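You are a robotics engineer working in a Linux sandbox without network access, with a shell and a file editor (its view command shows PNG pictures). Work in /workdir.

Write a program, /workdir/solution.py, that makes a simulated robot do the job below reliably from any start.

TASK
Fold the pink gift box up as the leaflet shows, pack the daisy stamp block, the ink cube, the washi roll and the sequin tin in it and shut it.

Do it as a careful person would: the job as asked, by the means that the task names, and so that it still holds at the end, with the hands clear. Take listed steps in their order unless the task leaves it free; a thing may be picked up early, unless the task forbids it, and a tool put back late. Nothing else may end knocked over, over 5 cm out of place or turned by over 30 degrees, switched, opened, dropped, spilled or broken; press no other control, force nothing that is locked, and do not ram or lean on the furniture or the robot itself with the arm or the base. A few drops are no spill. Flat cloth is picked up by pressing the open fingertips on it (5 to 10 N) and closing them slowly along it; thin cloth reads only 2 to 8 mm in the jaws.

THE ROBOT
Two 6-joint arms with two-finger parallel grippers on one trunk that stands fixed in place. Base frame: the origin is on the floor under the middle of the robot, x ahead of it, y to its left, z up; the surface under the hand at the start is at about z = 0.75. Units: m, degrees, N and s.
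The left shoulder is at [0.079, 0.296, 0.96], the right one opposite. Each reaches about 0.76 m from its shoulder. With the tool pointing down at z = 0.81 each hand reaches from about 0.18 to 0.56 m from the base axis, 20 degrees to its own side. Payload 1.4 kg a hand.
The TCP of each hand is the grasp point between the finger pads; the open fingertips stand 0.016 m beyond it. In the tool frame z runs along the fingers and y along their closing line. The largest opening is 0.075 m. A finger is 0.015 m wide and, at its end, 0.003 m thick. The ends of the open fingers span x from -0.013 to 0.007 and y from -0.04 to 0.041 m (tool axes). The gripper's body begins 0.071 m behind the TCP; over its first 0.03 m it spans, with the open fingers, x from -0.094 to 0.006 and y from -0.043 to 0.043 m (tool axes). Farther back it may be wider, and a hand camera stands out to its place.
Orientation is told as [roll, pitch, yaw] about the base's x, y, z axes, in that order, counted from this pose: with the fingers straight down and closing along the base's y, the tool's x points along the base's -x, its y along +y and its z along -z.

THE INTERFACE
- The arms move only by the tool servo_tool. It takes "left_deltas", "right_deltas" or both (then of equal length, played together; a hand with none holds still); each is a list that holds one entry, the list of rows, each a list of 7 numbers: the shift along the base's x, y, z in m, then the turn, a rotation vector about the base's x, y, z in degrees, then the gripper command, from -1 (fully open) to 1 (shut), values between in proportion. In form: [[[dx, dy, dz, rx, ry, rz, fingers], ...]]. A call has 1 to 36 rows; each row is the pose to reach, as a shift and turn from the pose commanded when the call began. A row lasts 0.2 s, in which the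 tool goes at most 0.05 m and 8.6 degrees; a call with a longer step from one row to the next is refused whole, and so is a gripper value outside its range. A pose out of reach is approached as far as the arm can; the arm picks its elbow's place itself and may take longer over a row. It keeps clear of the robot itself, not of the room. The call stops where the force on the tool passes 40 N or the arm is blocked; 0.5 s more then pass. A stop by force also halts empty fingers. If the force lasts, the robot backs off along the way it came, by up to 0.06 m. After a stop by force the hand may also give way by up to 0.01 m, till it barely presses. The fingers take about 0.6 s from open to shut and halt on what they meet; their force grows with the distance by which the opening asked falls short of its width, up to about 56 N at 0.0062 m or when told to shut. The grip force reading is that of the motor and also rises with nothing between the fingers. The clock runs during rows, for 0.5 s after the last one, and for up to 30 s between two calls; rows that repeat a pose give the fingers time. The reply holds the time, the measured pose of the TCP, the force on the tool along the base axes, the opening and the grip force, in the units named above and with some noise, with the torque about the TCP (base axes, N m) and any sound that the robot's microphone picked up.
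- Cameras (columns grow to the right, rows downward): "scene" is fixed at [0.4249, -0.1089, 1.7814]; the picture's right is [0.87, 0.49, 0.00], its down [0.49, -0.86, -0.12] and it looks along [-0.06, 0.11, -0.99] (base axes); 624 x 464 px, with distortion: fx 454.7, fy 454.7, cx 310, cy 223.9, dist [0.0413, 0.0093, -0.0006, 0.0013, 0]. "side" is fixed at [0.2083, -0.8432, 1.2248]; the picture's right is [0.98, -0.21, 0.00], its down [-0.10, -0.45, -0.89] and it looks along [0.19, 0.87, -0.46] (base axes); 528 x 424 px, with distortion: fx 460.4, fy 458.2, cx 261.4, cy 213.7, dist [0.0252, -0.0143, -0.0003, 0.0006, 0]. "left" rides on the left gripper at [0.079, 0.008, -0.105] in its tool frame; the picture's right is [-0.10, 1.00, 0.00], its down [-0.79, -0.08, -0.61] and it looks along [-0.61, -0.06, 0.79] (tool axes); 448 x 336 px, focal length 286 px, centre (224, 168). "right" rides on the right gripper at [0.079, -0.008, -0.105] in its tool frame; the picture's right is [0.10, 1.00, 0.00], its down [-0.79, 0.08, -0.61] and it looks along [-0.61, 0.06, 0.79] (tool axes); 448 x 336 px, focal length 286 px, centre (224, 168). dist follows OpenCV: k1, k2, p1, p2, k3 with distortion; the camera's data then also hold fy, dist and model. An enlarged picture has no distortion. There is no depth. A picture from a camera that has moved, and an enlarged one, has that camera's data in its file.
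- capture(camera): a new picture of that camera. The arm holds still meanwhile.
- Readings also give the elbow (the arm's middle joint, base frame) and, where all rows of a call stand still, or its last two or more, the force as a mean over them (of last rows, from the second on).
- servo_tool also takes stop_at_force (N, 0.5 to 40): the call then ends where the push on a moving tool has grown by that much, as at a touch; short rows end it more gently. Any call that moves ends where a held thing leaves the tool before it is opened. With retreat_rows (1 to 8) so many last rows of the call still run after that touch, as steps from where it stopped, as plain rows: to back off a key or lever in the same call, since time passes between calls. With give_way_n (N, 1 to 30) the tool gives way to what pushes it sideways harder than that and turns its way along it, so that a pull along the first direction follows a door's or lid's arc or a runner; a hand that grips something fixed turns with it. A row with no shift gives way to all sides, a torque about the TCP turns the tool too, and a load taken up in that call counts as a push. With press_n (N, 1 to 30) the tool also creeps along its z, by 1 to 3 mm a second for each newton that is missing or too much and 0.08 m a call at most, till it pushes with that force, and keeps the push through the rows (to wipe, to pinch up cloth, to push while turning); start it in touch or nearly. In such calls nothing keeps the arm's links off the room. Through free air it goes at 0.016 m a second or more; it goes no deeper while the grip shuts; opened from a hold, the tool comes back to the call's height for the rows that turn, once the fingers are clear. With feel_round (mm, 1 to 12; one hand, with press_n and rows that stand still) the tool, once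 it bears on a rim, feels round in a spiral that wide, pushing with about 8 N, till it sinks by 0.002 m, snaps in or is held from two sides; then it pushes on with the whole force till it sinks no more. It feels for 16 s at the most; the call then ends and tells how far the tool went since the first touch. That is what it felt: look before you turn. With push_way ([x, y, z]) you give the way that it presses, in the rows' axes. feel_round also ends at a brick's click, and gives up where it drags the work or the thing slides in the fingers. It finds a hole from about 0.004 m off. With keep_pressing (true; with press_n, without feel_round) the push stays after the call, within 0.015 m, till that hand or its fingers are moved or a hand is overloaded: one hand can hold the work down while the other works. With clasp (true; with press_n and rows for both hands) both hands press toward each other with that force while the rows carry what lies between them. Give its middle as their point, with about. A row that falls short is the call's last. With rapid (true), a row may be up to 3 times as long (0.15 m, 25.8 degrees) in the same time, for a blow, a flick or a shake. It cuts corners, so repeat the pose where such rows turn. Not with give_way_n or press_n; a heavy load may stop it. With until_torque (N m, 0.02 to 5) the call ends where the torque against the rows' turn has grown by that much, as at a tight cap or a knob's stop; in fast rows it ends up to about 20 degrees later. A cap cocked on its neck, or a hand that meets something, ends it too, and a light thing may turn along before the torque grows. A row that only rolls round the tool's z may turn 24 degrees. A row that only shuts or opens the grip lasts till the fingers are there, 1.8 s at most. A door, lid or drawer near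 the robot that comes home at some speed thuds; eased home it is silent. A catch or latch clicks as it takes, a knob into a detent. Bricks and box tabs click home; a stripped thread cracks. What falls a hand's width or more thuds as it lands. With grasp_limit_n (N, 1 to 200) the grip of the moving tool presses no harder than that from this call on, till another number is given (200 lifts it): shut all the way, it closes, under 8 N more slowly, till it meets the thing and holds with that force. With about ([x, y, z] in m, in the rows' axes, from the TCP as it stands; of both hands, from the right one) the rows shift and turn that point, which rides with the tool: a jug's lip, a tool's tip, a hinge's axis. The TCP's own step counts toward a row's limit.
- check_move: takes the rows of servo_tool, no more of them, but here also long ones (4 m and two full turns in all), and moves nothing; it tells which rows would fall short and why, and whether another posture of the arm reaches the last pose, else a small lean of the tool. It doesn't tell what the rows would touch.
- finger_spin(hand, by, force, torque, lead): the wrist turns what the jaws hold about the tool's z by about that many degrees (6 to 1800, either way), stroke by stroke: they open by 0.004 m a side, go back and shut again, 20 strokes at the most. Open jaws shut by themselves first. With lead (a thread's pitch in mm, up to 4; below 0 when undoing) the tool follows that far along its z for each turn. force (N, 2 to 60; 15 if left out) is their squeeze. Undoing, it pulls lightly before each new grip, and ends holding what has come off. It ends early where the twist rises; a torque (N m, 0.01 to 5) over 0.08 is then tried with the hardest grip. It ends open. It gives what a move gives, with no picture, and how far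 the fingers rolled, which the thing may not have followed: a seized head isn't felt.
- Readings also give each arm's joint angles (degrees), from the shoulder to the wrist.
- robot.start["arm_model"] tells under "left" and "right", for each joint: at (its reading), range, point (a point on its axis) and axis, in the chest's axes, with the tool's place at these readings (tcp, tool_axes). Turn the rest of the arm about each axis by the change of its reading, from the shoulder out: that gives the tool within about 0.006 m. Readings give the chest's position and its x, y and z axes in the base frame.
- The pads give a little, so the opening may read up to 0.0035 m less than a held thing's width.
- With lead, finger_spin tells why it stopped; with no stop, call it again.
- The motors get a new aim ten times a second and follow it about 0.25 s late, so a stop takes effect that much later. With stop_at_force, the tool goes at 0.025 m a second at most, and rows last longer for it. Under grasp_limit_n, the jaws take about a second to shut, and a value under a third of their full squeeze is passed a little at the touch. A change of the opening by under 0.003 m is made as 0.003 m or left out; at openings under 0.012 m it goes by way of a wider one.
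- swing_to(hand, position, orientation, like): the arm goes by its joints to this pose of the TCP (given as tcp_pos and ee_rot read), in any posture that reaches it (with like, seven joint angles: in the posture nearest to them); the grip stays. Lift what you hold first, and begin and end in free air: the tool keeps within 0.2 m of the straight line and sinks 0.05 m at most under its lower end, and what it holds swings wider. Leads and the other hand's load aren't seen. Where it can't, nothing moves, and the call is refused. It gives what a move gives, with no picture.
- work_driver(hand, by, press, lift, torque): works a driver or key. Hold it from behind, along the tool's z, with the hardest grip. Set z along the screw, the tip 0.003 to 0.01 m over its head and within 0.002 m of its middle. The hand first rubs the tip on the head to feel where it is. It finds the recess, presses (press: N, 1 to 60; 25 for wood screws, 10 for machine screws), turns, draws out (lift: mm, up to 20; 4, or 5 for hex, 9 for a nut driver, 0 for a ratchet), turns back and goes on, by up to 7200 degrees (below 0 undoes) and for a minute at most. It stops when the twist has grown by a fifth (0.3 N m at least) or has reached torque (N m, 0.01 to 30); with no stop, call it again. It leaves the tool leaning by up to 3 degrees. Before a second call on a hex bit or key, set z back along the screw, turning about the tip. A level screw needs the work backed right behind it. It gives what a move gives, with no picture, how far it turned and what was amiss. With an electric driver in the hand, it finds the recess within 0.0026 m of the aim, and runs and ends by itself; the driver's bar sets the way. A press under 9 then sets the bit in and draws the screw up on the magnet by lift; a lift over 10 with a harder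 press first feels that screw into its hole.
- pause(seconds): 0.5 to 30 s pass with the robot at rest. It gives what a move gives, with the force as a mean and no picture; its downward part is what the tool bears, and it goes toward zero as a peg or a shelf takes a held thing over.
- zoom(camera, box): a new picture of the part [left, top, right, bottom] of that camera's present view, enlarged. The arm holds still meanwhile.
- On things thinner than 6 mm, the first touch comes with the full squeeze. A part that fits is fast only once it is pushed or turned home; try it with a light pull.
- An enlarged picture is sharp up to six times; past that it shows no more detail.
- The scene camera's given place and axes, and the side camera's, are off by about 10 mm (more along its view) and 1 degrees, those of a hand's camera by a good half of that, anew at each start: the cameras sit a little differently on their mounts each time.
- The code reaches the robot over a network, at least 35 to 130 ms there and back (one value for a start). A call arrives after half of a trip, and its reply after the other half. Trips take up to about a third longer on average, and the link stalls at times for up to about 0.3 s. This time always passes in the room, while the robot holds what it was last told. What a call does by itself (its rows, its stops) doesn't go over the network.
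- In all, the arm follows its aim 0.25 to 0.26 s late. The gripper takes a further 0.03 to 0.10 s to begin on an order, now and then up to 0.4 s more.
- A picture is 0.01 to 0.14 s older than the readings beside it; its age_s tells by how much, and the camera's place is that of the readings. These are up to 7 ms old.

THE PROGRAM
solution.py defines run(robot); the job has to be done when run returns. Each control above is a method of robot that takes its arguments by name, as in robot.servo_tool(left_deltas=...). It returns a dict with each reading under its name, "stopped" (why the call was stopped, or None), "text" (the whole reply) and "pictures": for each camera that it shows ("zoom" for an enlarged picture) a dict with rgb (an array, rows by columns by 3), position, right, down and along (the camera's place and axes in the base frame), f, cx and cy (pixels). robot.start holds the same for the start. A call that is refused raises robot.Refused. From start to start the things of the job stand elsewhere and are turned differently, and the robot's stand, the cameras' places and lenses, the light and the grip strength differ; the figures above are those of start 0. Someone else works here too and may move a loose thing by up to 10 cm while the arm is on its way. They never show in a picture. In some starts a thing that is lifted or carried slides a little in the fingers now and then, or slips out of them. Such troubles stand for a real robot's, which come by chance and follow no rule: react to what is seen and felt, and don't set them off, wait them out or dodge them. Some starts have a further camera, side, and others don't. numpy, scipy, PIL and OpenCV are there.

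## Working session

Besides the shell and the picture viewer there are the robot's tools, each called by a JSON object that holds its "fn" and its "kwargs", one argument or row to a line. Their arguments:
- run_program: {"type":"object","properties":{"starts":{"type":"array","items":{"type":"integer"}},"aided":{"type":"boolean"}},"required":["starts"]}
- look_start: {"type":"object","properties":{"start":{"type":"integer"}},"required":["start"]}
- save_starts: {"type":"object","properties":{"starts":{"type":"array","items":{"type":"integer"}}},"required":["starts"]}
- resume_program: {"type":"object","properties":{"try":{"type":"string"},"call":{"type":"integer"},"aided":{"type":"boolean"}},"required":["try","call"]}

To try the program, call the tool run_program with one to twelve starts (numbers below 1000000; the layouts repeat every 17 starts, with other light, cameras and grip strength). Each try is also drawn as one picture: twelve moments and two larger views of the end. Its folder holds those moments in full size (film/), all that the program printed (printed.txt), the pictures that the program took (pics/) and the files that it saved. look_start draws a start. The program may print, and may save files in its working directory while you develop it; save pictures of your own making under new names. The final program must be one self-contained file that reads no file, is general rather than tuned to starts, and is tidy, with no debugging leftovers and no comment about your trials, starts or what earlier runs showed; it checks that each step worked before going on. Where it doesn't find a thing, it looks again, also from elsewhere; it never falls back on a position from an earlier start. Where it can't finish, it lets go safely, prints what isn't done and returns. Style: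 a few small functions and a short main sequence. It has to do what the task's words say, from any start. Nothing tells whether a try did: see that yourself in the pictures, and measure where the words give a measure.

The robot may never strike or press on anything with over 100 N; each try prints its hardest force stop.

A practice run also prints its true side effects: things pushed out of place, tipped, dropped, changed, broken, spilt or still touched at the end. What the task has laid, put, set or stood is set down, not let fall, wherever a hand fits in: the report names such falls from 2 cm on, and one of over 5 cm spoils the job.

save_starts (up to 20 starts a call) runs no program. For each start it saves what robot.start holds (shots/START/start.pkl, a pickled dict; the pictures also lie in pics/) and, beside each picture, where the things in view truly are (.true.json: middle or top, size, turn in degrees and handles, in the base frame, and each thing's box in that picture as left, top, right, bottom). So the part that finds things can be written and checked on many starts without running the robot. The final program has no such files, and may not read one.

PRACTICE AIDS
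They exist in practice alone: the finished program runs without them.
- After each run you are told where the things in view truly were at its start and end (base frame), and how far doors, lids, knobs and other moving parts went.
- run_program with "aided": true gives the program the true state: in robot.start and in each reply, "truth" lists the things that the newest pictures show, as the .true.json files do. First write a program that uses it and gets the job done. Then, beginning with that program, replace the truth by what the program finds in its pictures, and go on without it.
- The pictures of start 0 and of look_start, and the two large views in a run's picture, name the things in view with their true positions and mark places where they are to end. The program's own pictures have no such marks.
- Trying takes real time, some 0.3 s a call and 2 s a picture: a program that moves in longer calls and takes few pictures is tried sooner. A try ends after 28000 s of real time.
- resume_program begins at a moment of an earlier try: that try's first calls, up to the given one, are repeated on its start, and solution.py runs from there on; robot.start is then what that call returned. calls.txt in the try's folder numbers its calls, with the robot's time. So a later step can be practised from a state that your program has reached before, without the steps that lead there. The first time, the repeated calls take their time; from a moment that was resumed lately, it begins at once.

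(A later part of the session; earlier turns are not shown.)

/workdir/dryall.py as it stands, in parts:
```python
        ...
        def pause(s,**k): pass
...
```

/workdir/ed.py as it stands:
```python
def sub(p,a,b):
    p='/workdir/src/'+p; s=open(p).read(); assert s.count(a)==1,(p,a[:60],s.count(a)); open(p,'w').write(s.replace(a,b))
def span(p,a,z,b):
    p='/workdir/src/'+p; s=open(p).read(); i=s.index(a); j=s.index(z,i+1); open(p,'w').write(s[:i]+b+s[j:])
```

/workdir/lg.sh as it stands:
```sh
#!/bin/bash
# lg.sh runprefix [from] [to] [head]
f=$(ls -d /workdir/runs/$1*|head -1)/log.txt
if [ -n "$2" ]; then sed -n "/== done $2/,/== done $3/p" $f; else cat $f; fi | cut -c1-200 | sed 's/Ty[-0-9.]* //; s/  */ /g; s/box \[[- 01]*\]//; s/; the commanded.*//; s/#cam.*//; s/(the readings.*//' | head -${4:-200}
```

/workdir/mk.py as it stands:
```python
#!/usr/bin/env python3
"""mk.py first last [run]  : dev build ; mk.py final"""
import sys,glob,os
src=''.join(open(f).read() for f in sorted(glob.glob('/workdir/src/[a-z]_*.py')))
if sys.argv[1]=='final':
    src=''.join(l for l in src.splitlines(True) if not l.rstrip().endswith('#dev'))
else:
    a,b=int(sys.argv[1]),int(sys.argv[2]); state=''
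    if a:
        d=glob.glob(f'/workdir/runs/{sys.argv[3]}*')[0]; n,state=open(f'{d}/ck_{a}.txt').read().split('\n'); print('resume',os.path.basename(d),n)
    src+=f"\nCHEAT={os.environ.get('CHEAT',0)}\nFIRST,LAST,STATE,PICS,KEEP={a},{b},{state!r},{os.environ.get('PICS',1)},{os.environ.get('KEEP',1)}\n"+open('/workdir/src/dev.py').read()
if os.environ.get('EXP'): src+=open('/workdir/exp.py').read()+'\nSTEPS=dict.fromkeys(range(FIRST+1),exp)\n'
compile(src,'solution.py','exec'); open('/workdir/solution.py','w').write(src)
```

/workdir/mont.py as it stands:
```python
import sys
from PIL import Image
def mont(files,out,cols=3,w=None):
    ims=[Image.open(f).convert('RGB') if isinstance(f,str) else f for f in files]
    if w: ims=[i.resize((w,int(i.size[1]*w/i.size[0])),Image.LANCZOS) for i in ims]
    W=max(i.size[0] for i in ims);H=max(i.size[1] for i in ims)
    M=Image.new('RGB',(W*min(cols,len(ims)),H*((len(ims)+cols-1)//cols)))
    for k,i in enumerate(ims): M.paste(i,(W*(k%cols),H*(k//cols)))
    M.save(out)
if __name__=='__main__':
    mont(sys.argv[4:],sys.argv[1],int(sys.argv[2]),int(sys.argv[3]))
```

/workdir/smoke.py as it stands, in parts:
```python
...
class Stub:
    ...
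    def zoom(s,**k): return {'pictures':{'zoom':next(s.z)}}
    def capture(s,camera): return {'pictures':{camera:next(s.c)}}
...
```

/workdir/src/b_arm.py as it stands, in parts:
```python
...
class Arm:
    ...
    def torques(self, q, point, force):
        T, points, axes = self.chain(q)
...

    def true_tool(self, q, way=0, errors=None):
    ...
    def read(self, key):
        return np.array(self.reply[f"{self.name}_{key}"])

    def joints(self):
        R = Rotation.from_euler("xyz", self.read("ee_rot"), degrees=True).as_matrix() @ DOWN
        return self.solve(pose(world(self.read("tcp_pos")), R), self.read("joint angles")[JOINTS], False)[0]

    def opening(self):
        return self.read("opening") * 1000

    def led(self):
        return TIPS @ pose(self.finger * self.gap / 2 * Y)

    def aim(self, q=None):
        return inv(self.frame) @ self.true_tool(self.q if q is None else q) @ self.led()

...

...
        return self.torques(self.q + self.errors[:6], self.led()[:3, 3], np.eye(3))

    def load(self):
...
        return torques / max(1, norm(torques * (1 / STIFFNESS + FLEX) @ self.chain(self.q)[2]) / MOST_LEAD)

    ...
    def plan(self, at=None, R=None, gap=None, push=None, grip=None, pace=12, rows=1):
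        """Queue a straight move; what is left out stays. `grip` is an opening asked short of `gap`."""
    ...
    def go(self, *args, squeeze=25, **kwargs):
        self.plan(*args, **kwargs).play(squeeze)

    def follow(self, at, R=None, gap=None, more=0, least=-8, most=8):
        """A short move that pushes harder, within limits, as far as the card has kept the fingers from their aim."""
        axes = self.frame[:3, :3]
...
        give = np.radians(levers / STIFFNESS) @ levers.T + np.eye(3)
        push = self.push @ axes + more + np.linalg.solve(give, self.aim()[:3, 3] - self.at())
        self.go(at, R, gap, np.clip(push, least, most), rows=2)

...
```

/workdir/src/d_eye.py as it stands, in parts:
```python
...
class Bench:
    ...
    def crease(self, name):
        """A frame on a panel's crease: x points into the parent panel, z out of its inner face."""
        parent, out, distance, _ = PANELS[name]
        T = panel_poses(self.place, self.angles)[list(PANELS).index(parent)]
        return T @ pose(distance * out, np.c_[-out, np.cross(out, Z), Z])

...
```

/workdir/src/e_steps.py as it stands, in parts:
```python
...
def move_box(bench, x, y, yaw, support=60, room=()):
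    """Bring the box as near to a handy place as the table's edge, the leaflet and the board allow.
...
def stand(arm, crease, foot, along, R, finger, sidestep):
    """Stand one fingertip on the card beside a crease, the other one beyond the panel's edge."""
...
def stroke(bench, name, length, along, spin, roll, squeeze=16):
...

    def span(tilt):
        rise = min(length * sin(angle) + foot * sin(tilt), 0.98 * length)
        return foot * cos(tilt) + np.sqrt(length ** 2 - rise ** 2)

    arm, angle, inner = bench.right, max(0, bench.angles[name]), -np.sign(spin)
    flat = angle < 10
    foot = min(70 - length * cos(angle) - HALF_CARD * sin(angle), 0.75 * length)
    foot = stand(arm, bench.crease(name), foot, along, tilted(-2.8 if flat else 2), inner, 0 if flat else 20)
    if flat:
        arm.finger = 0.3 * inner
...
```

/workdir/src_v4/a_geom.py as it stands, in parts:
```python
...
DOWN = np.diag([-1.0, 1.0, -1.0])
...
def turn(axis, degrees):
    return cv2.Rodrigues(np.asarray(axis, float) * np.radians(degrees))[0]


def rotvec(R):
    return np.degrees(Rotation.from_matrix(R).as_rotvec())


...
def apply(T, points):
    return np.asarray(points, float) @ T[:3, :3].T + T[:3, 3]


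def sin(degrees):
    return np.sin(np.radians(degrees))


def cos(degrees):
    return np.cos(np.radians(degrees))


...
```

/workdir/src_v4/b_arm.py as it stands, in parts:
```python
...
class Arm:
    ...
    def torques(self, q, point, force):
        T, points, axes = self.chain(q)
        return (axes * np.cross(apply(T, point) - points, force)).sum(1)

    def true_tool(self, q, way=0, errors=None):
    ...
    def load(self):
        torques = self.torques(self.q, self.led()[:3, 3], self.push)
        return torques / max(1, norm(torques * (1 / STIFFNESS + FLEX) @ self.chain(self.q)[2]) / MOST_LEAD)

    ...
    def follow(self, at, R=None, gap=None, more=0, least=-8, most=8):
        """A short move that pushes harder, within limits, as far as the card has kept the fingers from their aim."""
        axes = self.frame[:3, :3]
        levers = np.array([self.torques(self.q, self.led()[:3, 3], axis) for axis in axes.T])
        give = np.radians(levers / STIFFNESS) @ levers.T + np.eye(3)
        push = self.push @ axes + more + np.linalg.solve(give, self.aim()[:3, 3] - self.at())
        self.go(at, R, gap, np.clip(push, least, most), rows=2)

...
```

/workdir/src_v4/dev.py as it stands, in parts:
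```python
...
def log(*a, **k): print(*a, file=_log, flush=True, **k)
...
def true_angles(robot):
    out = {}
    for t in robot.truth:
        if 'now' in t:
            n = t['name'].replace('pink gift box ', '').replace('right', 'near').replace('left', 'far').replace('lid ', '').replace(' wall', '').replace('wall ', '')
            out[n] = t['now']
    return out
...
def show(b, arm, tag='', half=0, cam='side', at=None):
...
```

```bash
cd /workdir && python3 - <<'E'
exec(open('/workdir/ed.py').read())
sub('b_arm.py','''        torques = self.torques(self.q, self.led()[:3, 3], self.push)
''','''        torques = self.push @ self.levers()
''')
sub('b_arm.py','''    def load(self):''','''    def levers(self):
        """The joint torques for a push of 1 N along x, y and z."""
        return np.array([self.torques(self.q + self.errors[:6], self.led()[:3, 3], axis) for axis in (X, Y, Z)])

    def load(self):''')
sub('b_arm.py','''        levers = np.array([self.torques(self.q, self.led()[:3, 3], axis) for axis in axes.T])
''','''        levers = axes.T @ self.levers()
''')
sub('b_arm.py','''        return (axes * np.cross(apply(T, point) - points, force)).sum(1)
''','''        return force @ np.cross(axes, apply(T, point) - points).T
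''')
sub('b_arm.py','''np.array([self.torques(self.q + self.errors[:6], self.led()[:3, 3], axis) for axis in (X, Y, Z)])''','''self.torques(self.q + self.errors[:6], self.led()[:3, 3], np.eye(3))''')
E
cat > exp.py <<'E'
def handzoom(b, tag, side):
    x = 224 + side * 62
    r = b.robot.zoom(camera='right', box=[x - 40, 125, x + 40, 185]); _kept[0] += 1
    cv2.imwrite('s_%03d.png' % _kept[0], cv2.putText(r['pictures']['zoom']['rgb'][..., ::-1].copy(), str(tag), (5, 35), 0, 1.2, (0, 255, 255), 2))
def trial(b, name, length, along, spin, tag, tilt0=-2.8, share=0.3, sq=(15, 17), tilt1=4):
    def tilted(d): return turn(Y, d) @ turn(Z, spin) @ DOWN
    arm, inner = b.right, -np.sign(spin)
    foot = stand(arm, b.crease(name), 29.8, along, tilted(tilt0), inner, 0)
    tl = lambda: rotvec(arm.aim(arm.joints())[:3, :3] @ tilted(0).T).round(1)
    log('--', tag, 'touch', tl(), arm.read('ft_force'))
    arm.finger = share * inner
    arm.go(push=-22 * Z); log('pushed', tl())
    arm.go(grip=foot + length - 16, rows=4, squeeze=sq[0]); log('clamped', tl())
    arm.q, arm.gap, arm.finger = arm.joints(), arm.opening(), inner
    show(b, arm, 'clamp'); handzoom(b, tag + ' clamp', -inner)
    arm.go(R=tilted(tilt1), grip=arm.gap - 8, rows=6, squeeze=sq[1])
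    show(b, arm, 'begun %s' % tl()); handzoom(b, tag + ' begun', -inner)
    out = []
    for k in range(6):
        b.robot.pause(seconds=0.5); out.append(true_angles(b.robot).get(name))
    log('creep', out)
    arm.plan(push=-8 * Z).go(gap=75, push=-5 * Z, pace=6); arm.plan(push=0 * Z).go((foot - 5, along, 62), tilted(0))
def exp(b):
    trial(b, 'far wing', 39.7, 225, 90, 'A')
    trial(b, 'far wing', 39.7, 225, 90, 'B', -4.5, 0)
    trial(b, 'far wing', 39.7, 225, 90, 'C', sq=(15, 22))
    trial(b, 'near wing', 39.7, -225, -90, 'D')
E
EXP=1 ./mk.py 4 4 096_start19
```

```text
resume 096_start19 405
```

{"fn": "resume_program", "kwargs": {
  "try": "096_start19",
  "call": 405,
  "aided": true
}}

```text
start 19: the program ran to its end; ended at 993 s after 74 calls; force stops 0; side effects: none; picture: runs/097_start19/film.png
truly, at the start (base frame, m): pink gift box middle [0.389, -0.09, 0.751], turned 149.0 degrees; daisy stamp block middle [0.49, 0.223, 0.768], turned -167.0 degrees; pink gift box inside top [0.388, -0.092, 0.753], turned 149.0 degrees; ink cube middle [0.411, 0.211, 0.768], turned -177.0 degrees; washi roll middle [0.476, 0.312, 0.768], turned 9.0 degrees; sequin tin middle [0.397, 0.3, 0.767], turned -161.0 degrees; pink gift box right side middle [0.286, -0.027, 0.751], turned to 0.0 degrees (shut 90.0, open 0.0); order board middle [0.443, 0.262, 0.754], turned -171.0 degrees; pink gift box right back ear middle [0.229, -0.122, 0.751], turned to 0.0 degrees (shut 90.0, open 0.0); pink gift box right front ear middle [0.345, 0.069, 0.751], turned to -0.0 degrees (shut 90.0, open 0.0); pink gift box back wall middle [0.331, -0.185, 0.751], turned to -0.0 degrees (shut 90.0, open 0.0); pink gift box front wall middle [0.447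, 0.004, 0.751], turned to -0.0 degrees (shut 90.0, open 0.0); pink gift box wall top middle [0.461, 0.028, 0.751], turned to -0.0 degrees (shut 90.0, open 0.0); pink gift box inner wall middle [0.475, 0.051, 0.751], turned to -0.0 degrees (shut 90.0, open 0.0); pink gift box right lid wing middle [0.18, -0.22, 0.751], turned to 0.0 degrees (shut 90.0, open 0.0); pink gift box lid middle [0.276, -0.275, 0.751], turned to -0.0 degrees (shut 90.0, open 0.0)
truly, at the end (base frame, m): pink gift box middle [0.383, -0.216, 0.752], turned 169.0 degrees; daisy stamp block middle [0.49, 0.223, 0.768], turned -167.0 degrees; pink gift box inside top [0.383, -0.218, 0.753], turned 169.0 degrees; ink cube middle [0.411, 0.211, 0.768], turned -177.0 degrees; washi roll middle [0.476, 0.312, 0.768], turned 9.0 degrees; sequin tin middle [0.397, 0.3, 0.767], turned -161.0 degrees; pink gift box lid flap middle [0.321, -0.527, 0.752], turned to 0.1 degrees (shut 90.0, open 0.0); pink gift box right lid wing middle [0.232, -0.41, 0.752], turned to 0.1 degrees (shut 90.0, open 0.0); pink gift box lid middle [0.341, -0.428, 0.751], turned to 0.0 degrees (shut 90.0, open 0.0); pink gift box left lid wing middle [0.449, -0.453, 0.752], turned to 0.1 degrees (shut 90.0, open 0.0); pink gift box right back ear middle [0.298, -0.285, 0.776], turned to 88.4 degrees (shut 90.0, open 0.0); pink gift box back wall middle [0.362, -0.325, 0.752], turned to -0.0 degrees (shut 90.0, open 0.0); pink gift box left back ear middle [0.435, -0.313, 0.776], turned to 86.4 degrees (shut 90.0, open 0.0); pink gift box right side middle [0.288, -0.197, 0.776], turned to 88.8 degrees (shut 90.0, open 0.0); order board middle [0.443, 0.262, 0.754], turned -171.0 degrees; pink gift box left side middle [0.478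, -0.235, 0.776], turned to 88.8 degrees (shut 90.0, open 0.0)
truly, parts that move: pink gift box right side turns from 90 (shut) to 0 (open) degrees: 0 at the start, 0 to 142.5 on the way, 88.8 at the end; pink gift box right back ear turns from 90 (shut) to 0 (open) degrees: 0 at the start, -18.1 to 149.1 on the way, 88.4 at the end; pink gift box right front ear turns from 90 (shut) to 0 (open) degrees: -0 at the start, -18.2 to 147.6 on the way, 89.6 at the end; pink gift box back wall turns from 90 (shut) to 0 (open) degrees: -0 at the start, -0.3 to 0.1 on the way, -0 at the end; pink gift box front wall turns from 90 (shut) to 0 (open) degrees: -0 at the start, -0.1 to 90.8 on the way, 89.5 at the end; pink gift box wall top turns from 90 (shut) to 0 (open) degrees: -0 at the start, -0 to 98.5 on the way, 80.3 at the end; pink gift box inner wall turns from 90 (shut) to 0 (open) degrees: -0 at the start, -1.1 to 110.4 on the way, 98.7 at the end; pink gift box right lid wing turns from 90 (shut) to 0 (open) degrees: 0 at the start, 0 to 0.1 on the way, 0.1 at the end
```

```bash
cd /workdir && ./lg.sh 097 | cut -c1-150; python3 mont.py /tmp/m0.png 4 400 runs/097*/s_*.png
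```

```text
-- A touch [ 0.3 -2.7 0.3] [-1.9 1. 5.1]
pushed [ 0.4 -2.5 0.9]
clamped [ 0.4 -2.6 0.9]
clamp r [ 30 226 0] e [ 2 -2 4] F [ 1 0 26] o68/9  fbe:86 ffe:90 fs:89 nbe:88 ns:89
begun [0.2 3.8 0.8] r [ 28 227 1] e [ 0 -1 5] F [-1 0 23] o67/14  fw:11
creep [11.2, 11.3, 11.3, 11.3, 11.3, 11.6]
-- B touch [-0.2 -4.8 -0. ] [-0.4 -0.6 5.3]
pushed [ 0.1 -4.8 0.1]
clamped [-0. -3.2 -0. ]
clamp r [ 17 222 0] e [ 1 -2 4] F [-1 1 24] o57/14  fw:0
begun [ 0.5 4. -0.3] r [ 15 225 1] e [-1 0 5] F [-1 0 22] o56/15  fw:11
creep [10.6, 10.6, 10.6, 10.6, 10.6, 10.6]
-- C touch [-0.3 -2.8 -0.2] [-2.7 0.7 5.3]
pushed [-0.3 -2.7 -0.3]
clamped [-0.3 -2.6 -0.3]
clamp r [ 29 223 0] e [ 2 -2 4] F [ 0 0 26] o69/10 box [2 0 1 0 0] fw:0
begun [ 0.6 3.9 -0.5] r [ 27 225 1] e [0 0 5] F [-2 0 22] o69/18 box [2 0 1 0 0] fw:12
creep [12.0, 12.1, 12.1, 12.1, 12.1, 12.1]
TEXT ["right hand out of reach, approached as far as the arm can: row 17 (row 17: the arm would meet the robot's body; short by 0.003 m and 0.0 degree
TEXT ["right hand out of reach, approached as far as the arm can: row 1 (row 1: the arm would meet the robot's body; short by 0.039 m and 0.0 degrees)
TEXT ["right hand out of reach, approached as far as the arm can: row 1 (row 1: the arm would meet the robot's body; short by 0.043 m and 1.0 degrees)
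FAILED exp Stuck('the right arm was held up') 
```

View /tmp/m0.png

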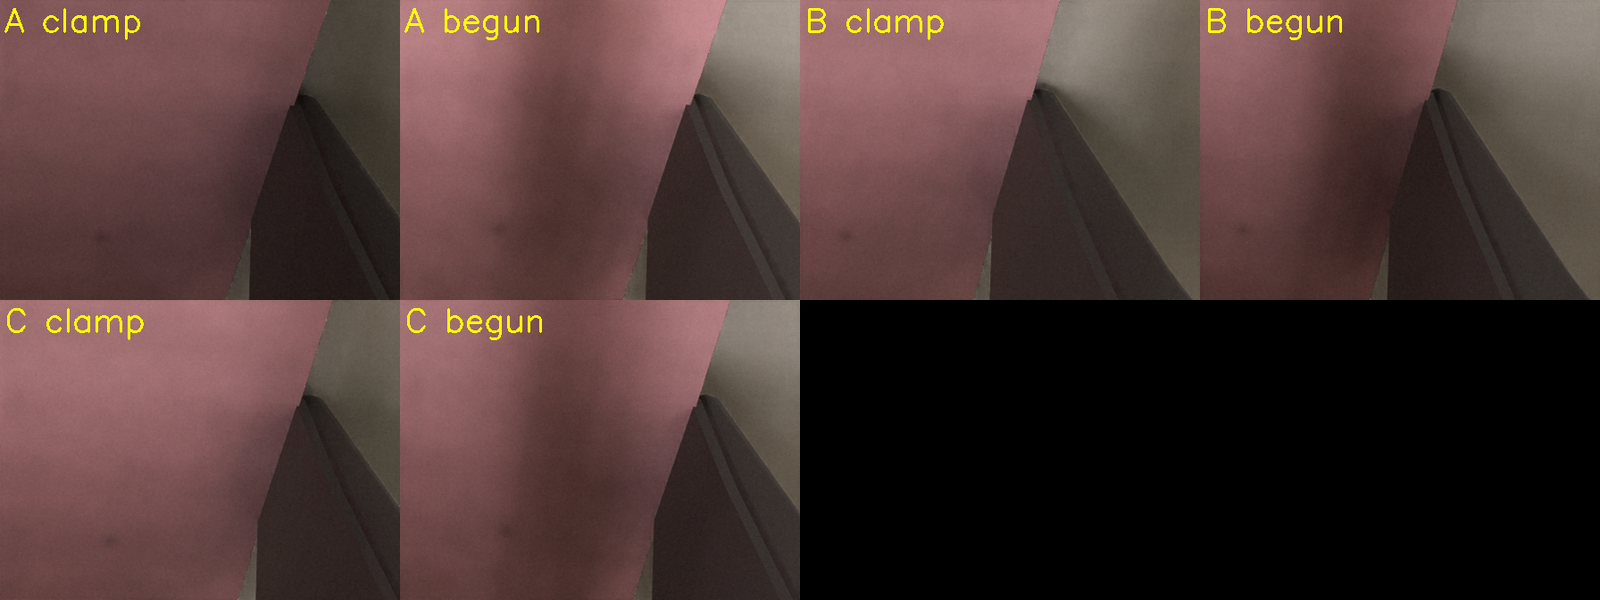

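```bash
cd /workdir && python3 - <<'E'
s=open('exp.py').read()
a=s.index("    out = []"); z=s.index("    arm.plan(push=-8")
s=s[:a]+'''    def span(tilt):
        rise = min(foot * sin(tilt), 0.98 * length)
        return foot * cos(tilt) + np.sqrt(length ** 2 - rise ** 2)
    for tilt in (4 + 36 * np.linspace(0.1, 1, 14) ** 1.5)[:6]:
        arm.go(R=tilted(tilt), gap=span(tilt), grip=span(tilt) - 8, squeeze=sq[2])
        show(b, arm, '%.1f %s' % (tilt, tl()))
        if tilt < 11: handzoom(b, tag + ' %.0f' % tilt, -inner)
        if true_angles(b.robot).get(name, 9) < 5: break
'''+s[z:s.index('def exp')]+'''def exp(b):
    move_box(b, 380, -150, 0, 75, [(150, -225, 0)])
    trial(b, 'far wing', 39.7, 225, 90, 'A', sq=(15, 17, 16))
    if true_angles(b.robot)['far wing'] < 6: trial(b, 'far wing', 39.7, 225, 90, 'B', sq=(15, 22, 22))
'''
s=s.replace("handzoom(b, tag + ' clamp', -inner)","").replace("[x - 40, 125, x + 40, 185]","[x, 130, x + 40, 160]")
open('exp.py','w').write(s)
E
EXP=1 ./mk.py 4 4 096_start19
```

```text
resume 096_start19 405
```

{"fn": "resume_program", "kwargs": {
  "try": "096_start19",
  "call": 405,
  "aided": true
}}

```text
start 19: the program ran to its end; ended at 970 s after 47 calls; force stops 0; side effects: none; picture: runs/098_start19/film.png
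truly, at the start (base frame, m): pink gift box middle [0.389, -0.09, 0.751], turned 149.0 degrees; daisy stamp block middle [0.49, 0.223, 0.768], turned -167.0 degrees; pink gift box inside top [0.388, -0.092, 0.753], turned 149.0 degrees; ink cube middle [0.411, 0.211, 0.768], turned -177.0 degrees; washi roll middle [0.476, 0.312, 0.768], turned 9.0 degrees; sequin tin middle [0.397, 0.3, 0.767], turned -161.0 degrees; pink gift box right side middle [0.286, -0.027, 0.751], turned to 0.0 degrees (shut 90.0, open 0.0); order board middle [0.443, 0.262, 0.754], turned -171.0 degrees; pink gift box right back ear middle [0.229, -0.122, 0.751], turned to 0.0 degrees (shut 90.0, open 0.0); pink gift box right front ear middle [0.345, 0.069, 0.751], turned to -0.0 degrees (shut 90.0, open 0.0); pink gift box back wall middle [0.331, -0.185, 0.751], turned to -0.0 degrees (shut 90.0, open 0.0); pink gift box front wall middle [0.447, 0.004, 0.751], turned to -0.0 degrees (shut 90.0, open 0.0); pink gift box wall top middle [0.461, 0.028, 0.751], turned to -0.0 degrees (shut 90.0, open 0.0); pink gift box inner wall middle [0.475, 0.051, 0.751], turned to -0.0 degrees (shut 90.0, open 0.0); pink gift box right lid wing middle [0.18, -0.22, 0.751], turned to 0.0 degrees (shut 90.0, open 0.0); pink gift box lid middle [0.276, -0.275, 0.751], turned to -0.0 degrees (shut 90.0, open 0.0)
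truly, at the end (base frame, m): pink gift box middle [0.383, -0.148, 0.752], turned -180.0 degrees; daisy stamp block middle [0.49, 0.223, 0.768], turned -167.0 degrees; pink gift box inside top [0.383, -0.15, 0.753], turned -180.0 degrees; ink cube middle [0.411, 0.211, 0.768], turned -177.0 degrees; washi roll middle [0.476, 0.312, 0.768], turned 9.0 degrees; sequin tin middle [0.397, 0.3, 0.767], turned -161.0 degrees; pink gift box left lid wing middle [0.494, -0.368, 0.752], turned to 0.6 degrees (shut 90.0, open 0.0); pink gift box lid middle [0.384, -0.365, 0.751], turned to 0.0 degrees (shut 90.0, open 0.0); pink gift box left back ear middle [0.453, -0.233, 0.776], turned to 86.4 degrees (shut 90.0, open 0.0); pink gift box lid flap middle [0.384, -0.466, 0.752], turned to 0.1 degrees (shut 90.0, open 0.0); pink gift box back wall middle [0.383, -0.259, 0.752], turned to -0.1 degrees (shut 90.0, open 0.0); pink gift box right lid wing middle [0.273, -0.368, 0.752], turned to 0.1 degrees (shut 90.0, open 0.0); pink gift box right back ear middle [0.313, -0.233, 0.776], turned to 88.4 degrees (shut 90.0, open 0.0); pink gift box left side middle [0.48, -0.148, 0.776], turned to 89.4 degrees (shut 90.0, open 0.0); pink gift box right side middle [0.286, -0.149, 0.776], turned to 88.8 degrees (shut 90.0, open 0.0); gift box leaflet middle [0.682, -0.108, 0.883], turned -94.0 degrees
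truly, parts that move: pink gift box right side turns from 90 (shut) to 0 (open) degrees: 0 at the start, 0 to 88.8 on the way, 88.8 at the end; pink gift box right back ear turns from 90 (shut) to 0 (open) degrees: 0 at the start, 0 to 88.4 on the way, 88.4 at the end; pink gift box right front ear turns from 90 (shut) to 0 (open) degrees: -0 at the start, -0 to -0 on the way, -0 at the end; pink gift box back wall turns from 90 (shut) to 0 (open) degrees: -0 at the start, -0.2 to 0.1 on the way, -0.1 at the end; pink gift box front wall turns from 90 (shut) to 0 (open) degrees: -0 at the start, -0 to 89.5 on the way, 89.5 at the end; pink gift box wall top turns from 90 (shut) to 0 (open) degrees: -0 at the start, -0 to 80.3 on the way, 80.3 at the end; pink gift box inner wall turns from 90 (shut) to 0 (open) degrees: -0 at the start, -0 to 98.7 on the way, 98.7 at the end; pink gift box right lid wing turns from 90 (shut) to 0 (open) degrees: 0 at the start, 0 to 0.1 on the way, 0.1 at the end
```

```bash
cd /workdir && ./lg.sh 098 | cut -c1-150; python3 mont.py /tmp/m0.png 5 300 runs/098*/s_*.png
```

```text
goal 387 -150 0
 look#1 [ 385. -151.] -0.1 sc 196 off [-1 0 1 0 0] 
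-- A touch [-0.2 -2.2 -0.2] [-1.4 0.2 4.5]
pushed [ 0.1 -2.4 -0.3]
clamped [-0.3 -2.7 -0.2]
clamp r [ 29 224 0] e [ 2 -3 4] F [ 0 0 26] o67/14  fbe:86 ffe:90 fs:89 nbe:88 ns:89
begun [ 0.3 3.9 -0.2] r [ 27 225 1] e [-1 -2 5] F [-2 -1 22] o66/14  fw:12
5.1 [ 0.3 4.8 -0.2] r [ 27 225 1] e [ 0 -2 6] F [-2 1 23] o66/14  fw:13
6.5 [ 0.2 6.2 -0.1] r [ 28 225 1] e [ 1 -2 6] F [ 0 0 22] o64/0  fw:0
-- B touch [ 0.4 -2.3 0.2] [-0.4 -0.7 6.4]
pushed [ 0.6 -2.5 0.3]
clamped [ 0.6 -2.7 0.4]
clamp r [ 28 227 0] e [ 2 -2 4] F [ 0 -1 26] o68/11 box [2 0 1 0 0] 
begun [0.6 4.2 0.3] r [ 26 227 1] e [ 0 -2 6] F [-2 1 22] o68/18 box [2 0 1 0 0] fw:12
5.1 [0.6 5.3 0.4] r [ 25 227 1] e [-1 -2 6] F [-2 -1 23] o67/18 box [2 0 1 0 0] fw:14
6.5 [0.1 6.7 0.4] r [ 26 227 1] e [ 0 -2 5] F [ 0 0 22] o59/0 box [ 2 -1 1 0 0] fw:1
== done 4 exp call 452 sim 970 real 84
```

View /tmp/m0.png

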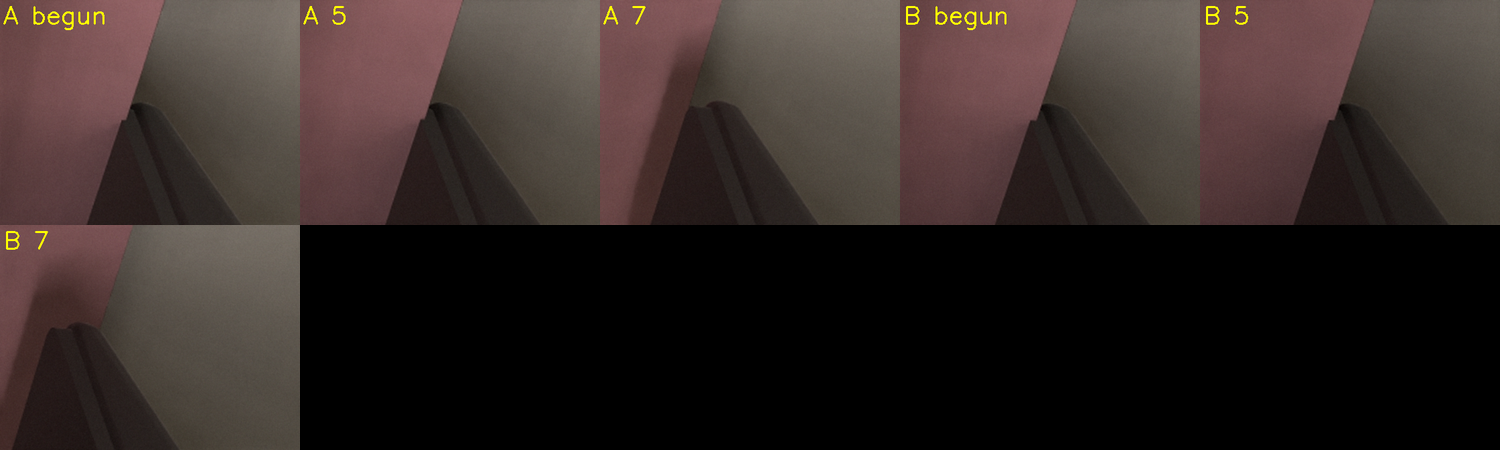

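```bash
cd /workdir && python3 - <<'E'
s=open('exp.py').read()
s=s[:s.index('def exp')]+'''def exp(b):
    move_box(b, 380, -150, 0, 75, [(150, -225, 0)])
    for sq in (12, 9, 7):
        if true_angles(b.robot).get('far wing', 0) < 4: trial(b, 'far wing', 39.7, 225, 90, str(sq), sq=(15, sq, sq))
'''
s=s.replace("if tilt < 11: handzoom","if 0: handzoom").replace("; handzoom(b, tag + ' begun', -inner)","")
open('exp.py','w').write(s)
E
EXP=1 ./mk.py 4 4 096_start19
```

```text
resume 096_start19 405
```

{"fn": "resume_program", "kwargs": {
  "try": "096_start19",
  "call": 405,
  "aided": true
}}

```text
start 19: the program ran to its end; ended at 994 s after 57 calls; force stops 0; side effects: none; picture: runs/099_start19/film.png
truly, at the start (base frame, m): pink gift box middle [0.389, -0.09, 0.751], turned 149.0 degrees; daisy stamp block middle [0.49, 0.223, 0.768], turned -167.0 degrees; pink gift box inside top [0.388, -0.092, 0.753], turned 149.0 degrees; ink cube middle [0.411, 0.211, 0.768], turned -177.0 degrees; washi roll middle [0.476, 0.312, 0.768], turned 9.0 degrees; sequin tin middle [0.397, 0.3, 0.767], turned -161.0 degrees; pink gift box right side middle [0.286, -0.027, 0.751], turned to 0.0 degrees (shut 90.0, open 0.0); order board middle [0.443, 0.262, 0.754], turned -171.0 degrees; pink gift box right back ear middle [0.229, -0.122, 0.751], turned to 0.0 degrees (shut 90.0, open 0.0); pink gift box right front ear middle [0.345, 0.069, 0.751], turned to -0.0 degrees (shut 90.0, open 0.0); pink gift box back wall middle [0.331, -0.185, 0.751], turned to -0.0 degrees (shut 90.0, open 0.0); pink gift box front wall middle [0.447, 0.004, 0.751], turned to -0.0 degrees (shut 90.0, open 0.0); pink gift box wall top middle [0.461, 0.028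, 0.751], turned to -0.0 degrees (shut 90.0, open 0.0); pink gift box inner wall middle [0.475, 0.051, 0.751], turned to -0.0 degrees (shut 90.0, open 0.0); pink gift box right lid wing middle [0.18, -0.22, 0.751], turned to 0.0 degrees (shut 90.0, open 0.0); pink gift box lid middle [0.276, -0.275, 0.751], turned to -0.0 degrees (shut 90.0, open 0.0)
truly, at the end (base frame, m): pink gift box middle [0.383, -0.148, 0.752], turned -180.0 degrees; daisy stamp block middle [0.49, 0.223, 0.768], turned -167.0 degrees; pink gift box inside top [0.383, -0.15, 0.753], turned -180.0 degrees; ink cube middle [0.411, 0.211, 0.768], turned -177.0 degrees; washi roll middle [0.476, 0.312, 0.768], turned 9.0 degrees; sequin tin middle [0.397, 0.3, 0.767], turned -161.0 degrees; pink gift box left lid wing middle [0.494, -0.367, 0.752], turned to 0.1 degrees (shut 90.0, open 0.0); pink gift box lid middle [0.383, -0.365, 0.751], turned to 0.0 degrees (shut 90.0, open 0.0); pink gift box left back ear middle [0.453, -0.233, 0.776], turned to 86.4 degrees (shut 90.0, open 0.0); pink gift box lid flap middle [0.384, -0.466, 0.752], turned to 0.2 degrees (shut 90.0, open 0.0); pink gift box back wall middle [0.383, -0.259, 0.752], turned to -0.0 degrees (shut 90.0, open 0.0); pink gift box right lid wing middle [0.273, -0.368, 0.752], turned to 0.1 degrees (shut 90.0, open 0.0); pink gift box right back ear middle [0.313, -0.233, 0.776], turned to 88.4 degrees (shut 90.0, open 0.0); pink gift box left side middle [0.479, -0.148, 0.776], turned to 89.4 degrees (shut 90.0, open 0.0); pink gift box right side middle [0.285, -0.149, 0.776], turned to 88.8 degrees (shut 90.0, open 0.0); gift box leaflet middle [0.682, -0.108, 0.883], turned -94.0 degrees
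truly, parts that move: pink gift box right side turns from 90 (shut) to 0 (open) degrees: 0 at the start, 0 to 88.8 on the way, 88.8 at the end; pink gift box right back ear turns from 90 (shut) to 0 (open) degrees: 0 at the start, 0 to 88.4 on the way, 88.4 at the end; pink gift box right front ear turns from 90 (shut) to 0 (open) degrees: -0 at the start, -0 to -0 on the way, -0 at the end; pink gift box back wall turns from 90 (shut) to 0 (open) degrees: -0 at the start, -0.2 to 0.1 on the way, -0 at the end; pink gift box front wall turns from 90 (shut) to 0 (open) degrees: -0 at the start, -0 to 89.5 on the way, 89.5 at the end; pink gift box wall top turns from 90 (shut) to 0 (open) degrees: -0 at the start, -0 to 80.3 on the way, 80.3 at the end; pink gift box inner wall turns from 90 (shut) to 0 (open) degrees: -0 at the start, -0 to 98.7 on the way, 98.7 at the end; pink gift box right lid wing turns from 90 (shut) to 0 (open) degrees: 0 at the start, 0 to 0.1 on the way, 0.1 at the end
```

```bash
cd /workdir && ./lg.sh 099 | cut -c1-150
```

```text
goal 387 -150 0
 look#1 [ 385. -151.] -0.1 sc 196 off [-1 0 1 0 0] 
-- 12 touch [ 0.3 -2.9 -0.1] [-2.7 -0.3 5.4]
pushed [ 0.6 -3. -0.1]
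clamped [ 0.6 -2.7 -0.2]
clamp r [ 28 223 0] e [ 2 -2 4] F [ 0 1 27] o67/12  fbe:86 ffe:90 fs:89 nbe:88 ns:89
begun [ 0.5 4. -0.4] r [ 26 225 1] e [0 0 5] F [-1 1 24] o66/9  fw:12
5.1 [ 0.5 4.4 -0.4] r [ 28 225 1] e [2 0 5] F [-2 0 21] o66/9  
6.5 [ 0.2 5.9 -0.2] r [ 29 225 1] e [2 0 5] F [-1 1 23] o64/0  fw:0
-- 9 touch [-0. -2. -0.2] [ 0.4 -0.4 5.8]
pushed [ 0.4 -2.3 -0.3]
clamped [ 0.2 -2.7 -0.1]
clamp r [ 29 226 0] e [ 2 -2 4] F [ 1 0 25] o68/12  
begun [ 0.4 4. -0.2] r [ 27 227 1] e [ 0 -1 5] F [-2 0 22] o68/8  fw:12
5.1 [ 0.5 5.1 -0.2] r [ 26 227 1] e [-1 -1 6] F [-2 -1 22] o68/8  fw:13
6.5 [0.1 6.1 0.3] r [ 29 227 1] e [ 2 -1 5] F [-1 -1 22] o60/0 box [2 0 1 0 0] fw:0
-- 7 touch [ 0.1 -1.9 -0.3] [-1.3 -0.7 2.8]
pushed [ 0.3 -2.5 -0.4]
clamped [ 0.1 -2.9 -0.4]
clamp r [ 29 226 0] e [ 2 -2 4] F [-2 1 25] o67/14 box [2 0 1 0 0] 
begun [ 0.5 4.6 -0.3] r [ 24 227 1] e [-4 -2 6] F [-1 1 22] o63/10 box [2 0 1 0 0] fw:12
5.1 [ 0.6 5.7 -0.1] r [ 23 228 1] e [-4 -1 6] F [-1 0 21] o61/0 box [2 0 1 0 0] fw:0
== done 4 exp call 462 sim 994 real 92
```

```bash
cd /workdir && python3 - <<'E'
s=open('exp.py').read()
s=s[:s.index('def exp')]+'''def exp(b):
    move_box(b, 380, -150, 0, 75, [(150, -225, 0)])
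    for name, along, spin, foot in (('far wing', 225, -90, 29.8), ('far wing', 225, 90, 14), ('near wing', -225, 90, 29.8), ('near wing', -225, 90, 14)):
        b.robot.capture(camera='scene')
        if true_angles(b.robot).get(name, 0) < 3: trial(b, name, 39.7, along, spin, str((name, spin, foot)), sq=(15, 16, 16), foot=foot, tilt0=-2.8)
'''
s=s.replace("tilt1=4):","tilt1=4, foot=29.8):").replace("b.crease(name), 29.8,","b.crease(name), foot,").replace("[:6]:","[:7]:").replace("; log('pushed', tl())","").replace("show(b, arm, '%.1f %s' % (tilt, tl()))","log('%.0f:%s/o%.0f' % (tilt, true_angles(b.robot).get(name), arm.opening()), end=' ')")
open('exp.py','w').write(s)
E
EXP=1 ./mk.py 4 4 096_start19
```

```text
resume 096_start19 405
```

{"fn": "resume_program", "kwargs": {
  "try": "096_start19",
  "call": 405,
  "aided": true
}}

```text
start 19: the program ran to its end; ended at 1020 s after 74 calls; force stops 0; side effects: none; picture: runs/100_start19/film.png
truly, at the start (base frame, m): pink gift box middle [0.389, -0.09, 0.751], turned 149.0 degrees; daisy stamp block middle [0.49, 0.223, 0.768], turned -167.0 degrees; pink gift box inside top [0.388, -0.092, 0.753], turned 149.0 degrees; ink cube middle [0.411, 0.211, 0.768], turned -177.0 degrees; washi roll middle [0.476, 0.312, 0.768], turned 9.0 degrees; sequin tin middle [0.397, 0.3, 0.767], turned -161.0 degrees; pink gift box right side middle [0.286, -0.027, 0.751], turned to 0.0 degrees (shut 90.0, open 0.0); order board middle [0.443, 0.262, 0.754], turned -171.0 degrees; pink gift box right back ear middle [0.229, -0.122, 0.751], turned to 0.0 degrees (shut 90.0, open 0.0); pink gift box right front ear middle [0.345, 0.069, 0.751], turned to -0.0 degrees (shut 90.0, open 0.0);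 pink gift box back wall middle [0.331, -0.185, 0.751], turned to -0.0 degrees (shut 90.0, open 0.0); pink gift box front wall middle [0.447, 0.004, 0.751], turned to -0.0 degrees (shut 90.0, open 0.0); pink gift box wall top middle [0.461, 0.028, 0.751], turned to -0.0 degrees (shut 90.0, open 0.0); pink gift box inner wall middle [0.475, 0.051, 0.751], turned to -0.0 degrees (shut 90.0, open 0.0); pink gift box right lid wing middle [0.18, -0.22, 0.751], turned to 0.0 degrees (shut 90.0, open 0.0); pink gift box lid middle [0.276, -0.275, 0.751], turned to -0.0 degrees (shut 90.0, open 0.0)
truly, at the end (base frame, m): pink gift box middle [0.378, -0.151, 0.752], turned 180.0 degrees; daisy stamp block middle [0.49, 0.223, 0.768], turned -167.0 degrees; pink gift box inside top [0.378, -0.152, 0.753], turned 180.0 degrees; ink cube middle [0.411, 0.211, 0.768], turned -177.0 degrees; washi roll middle [0.476, 0.312, 0.768], turned 9.0 degrees; sequin tin middle [0.397, 0.3, 0.767], turned -161.0 degrees; pink gift box right lid wing middle [0.267, -0.369, 0.752], turned to 0.2 degrees (shut 90.0, open 0.0); pink gift box lid middle [0.377, -0.367, 0.751], turned to 0.0 degrees (shut 90.0, open 0.0); pink gift box right back ear middle [0.308, -0.234, 0.776], turned to 88.4 degrees (shut 90.0, open 0.0); pink gift box lid flap middle [0.377, -0.468, 0.752], turned to 0.1 degrees (shut 90.0, open 0.0); pink gift box back wall middle [0.378, -0.261, 0.752], turned to -0.0 degrees (shut 90.0, open 0.0); pink gift box right side middle [0.281, -0.15, 0.776], turned to 88.8 degrees (shut 90.0, open 0.0); pink gift box left back ear middle [0.448, -0.236, 0.776], turned to 86.4 degrees (shut 90.0, open 0.0); pink gift box left lid wing middle [0.488, -0.371, 0.752], turned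 to 0.1 degrees (shut 90.0, open 0.0); pink gift box left side middle [0.475, -0.151, 0.776], turned to 89.6 degrees (shut 90.0, open 0.0); pink gift box inner wall middle [0.379, -0.071, 0.777], turned to 98.7 degrees (shut 90.0, open 0.0)
truly, parts that move: pink gift box right side turns from 90 (shut) to 0 (open) degrees: 0 at the start, 0 to 88.8 on the way, 88.8 at the end; pink gift box right back ear turns from 90 (shut) to 0 (open) degrees: 0 at the start, 0 to 88.4 on the way, 88.4 at the end; pink gift box right front ear turns from 90 (shut) to 0 (open) degrees: -0 at the start, -0 to -0 on the way, -0 at the end; pink gift box back wall turns from 90 (shut) to 0 (open) degrees: -0 at the start, -0.1 to 0.1 on the way, -0 at the end; pink gift box front wall turns from 90 (shut) to 0 (open) degrees: -0 at the start, -0 to 89.5 on the way, 89.5 at the end; pink gift box wall top turns from 90 (shut) to 0 (open) degrees: -0 at the start, -0 to 80.3 on the way, 80.3 at the end; pink gift box inner wall turns from 90 (shut) to 0 (open) degrees: -0 at the start, -0 to 98.7 on the way, 98.7 at the end; pink gift box right lid wing turns from 90 (shut) to 0 (open) degrees: 0 at the start, 0 to 13.6 on the way, 0.2 at the end
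```

```bash
cd /workdir && ./lg.sh 100 | cut -c1-190
```

```text
goal 387 -150 0
 look#1 [ 385. -151.] -0.0 sc 203 off [-1 1 1 0 0] 
-- ('far wing', -90, 29.8) touch [-0.3 -2.6 -0.1] [-1.4 -1.4 4.7]
clamped [-0.8 -2.6 -0.4]
clamp r [ 30 225 0] e [1 3 4] F [ 0 1 25] o68/14  fbe:86 ffe:90 fs:90 nbe:88 ns:89
begun [-0.2 4.1 -0.3] r [ 27 226 1] e [-1 3 5] F [-1 1 24] o68/11  fw:12
5:12.7/o68 7:0.1/o61 -- ('far wing', 90, 14) touch [-0.3 -2.8 0.1] [-2.2 -0.4 5.1]
clamped [-0.3 -3.4 0.3]
clamp r [ 12 221 -1] e [ 1 -3 5] F [-1 2 26] o56/13 box [5 0 1 1 0] fw:0
begun [ 0.7 4.1 -0. ] r [ 8 224 1] e [-2 1 6] F [-2 -1 23] o55/11 box [5 0 1 1 0] fw:11
5:12.1/o55 7:13.5/o55 8:0.1/o46 -- ('near wing', 90, 29.8) touch [-0.1 -2.6 -0.7] [ 0.5 4. 17.4]
clamped [ 0.7 -1.8 -0.8]
clamp r [ 22 -227 2] e [ 5 -3 3] F [ 1 0 25] o60/10  fw:0 inner:99
begun [ 0.7 3.3 -0.4] r [ 22 -226 1] e [ 5 -2 1] F [-2 -1 24] o60/14  nw:8
5:8.9/o60 7:10.8/o59 8:13.6/o59 10:0.1/o59 -- ('near wing', 90, 14) touch [-0.5 -2.6 -0.4] [-1.8 4.2 21.4]
TEXT ["right hand out of reach, approached as far as the arm can: row 5 (row 5: the arm would meet the robot's body; short by 0.008 m and 2.0 degrees)"]
TEXT ["right hand out of reach, approached as far as the arm can: row 1 (row 1: the arm would meet the robot's body; short by 0.018 m and 4.0 degrees)"]
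clamped [-0.2 -2.1 -0.5]
clamp r [ 9 -229 4] e [ 6 -4 3] F [ 0 2 22] o63/6 box [-2 -1 1 0 0] nw:0
TEXT ["right hand out of reach, approached as far as the arm can: row 1 (row 1: the arm would meet the robot's body; short by 0.016 m and 5.0 degrees)"]
begun [-0.1 -2. -0.5] r [ 8 -229 3] e [ 4 -3 2] F [ 0 1 21] o57/3 box [-3 -1 1 0 0] 
5:0.1/o47 == done 4 exp call 479 sim 1020 real 146
```

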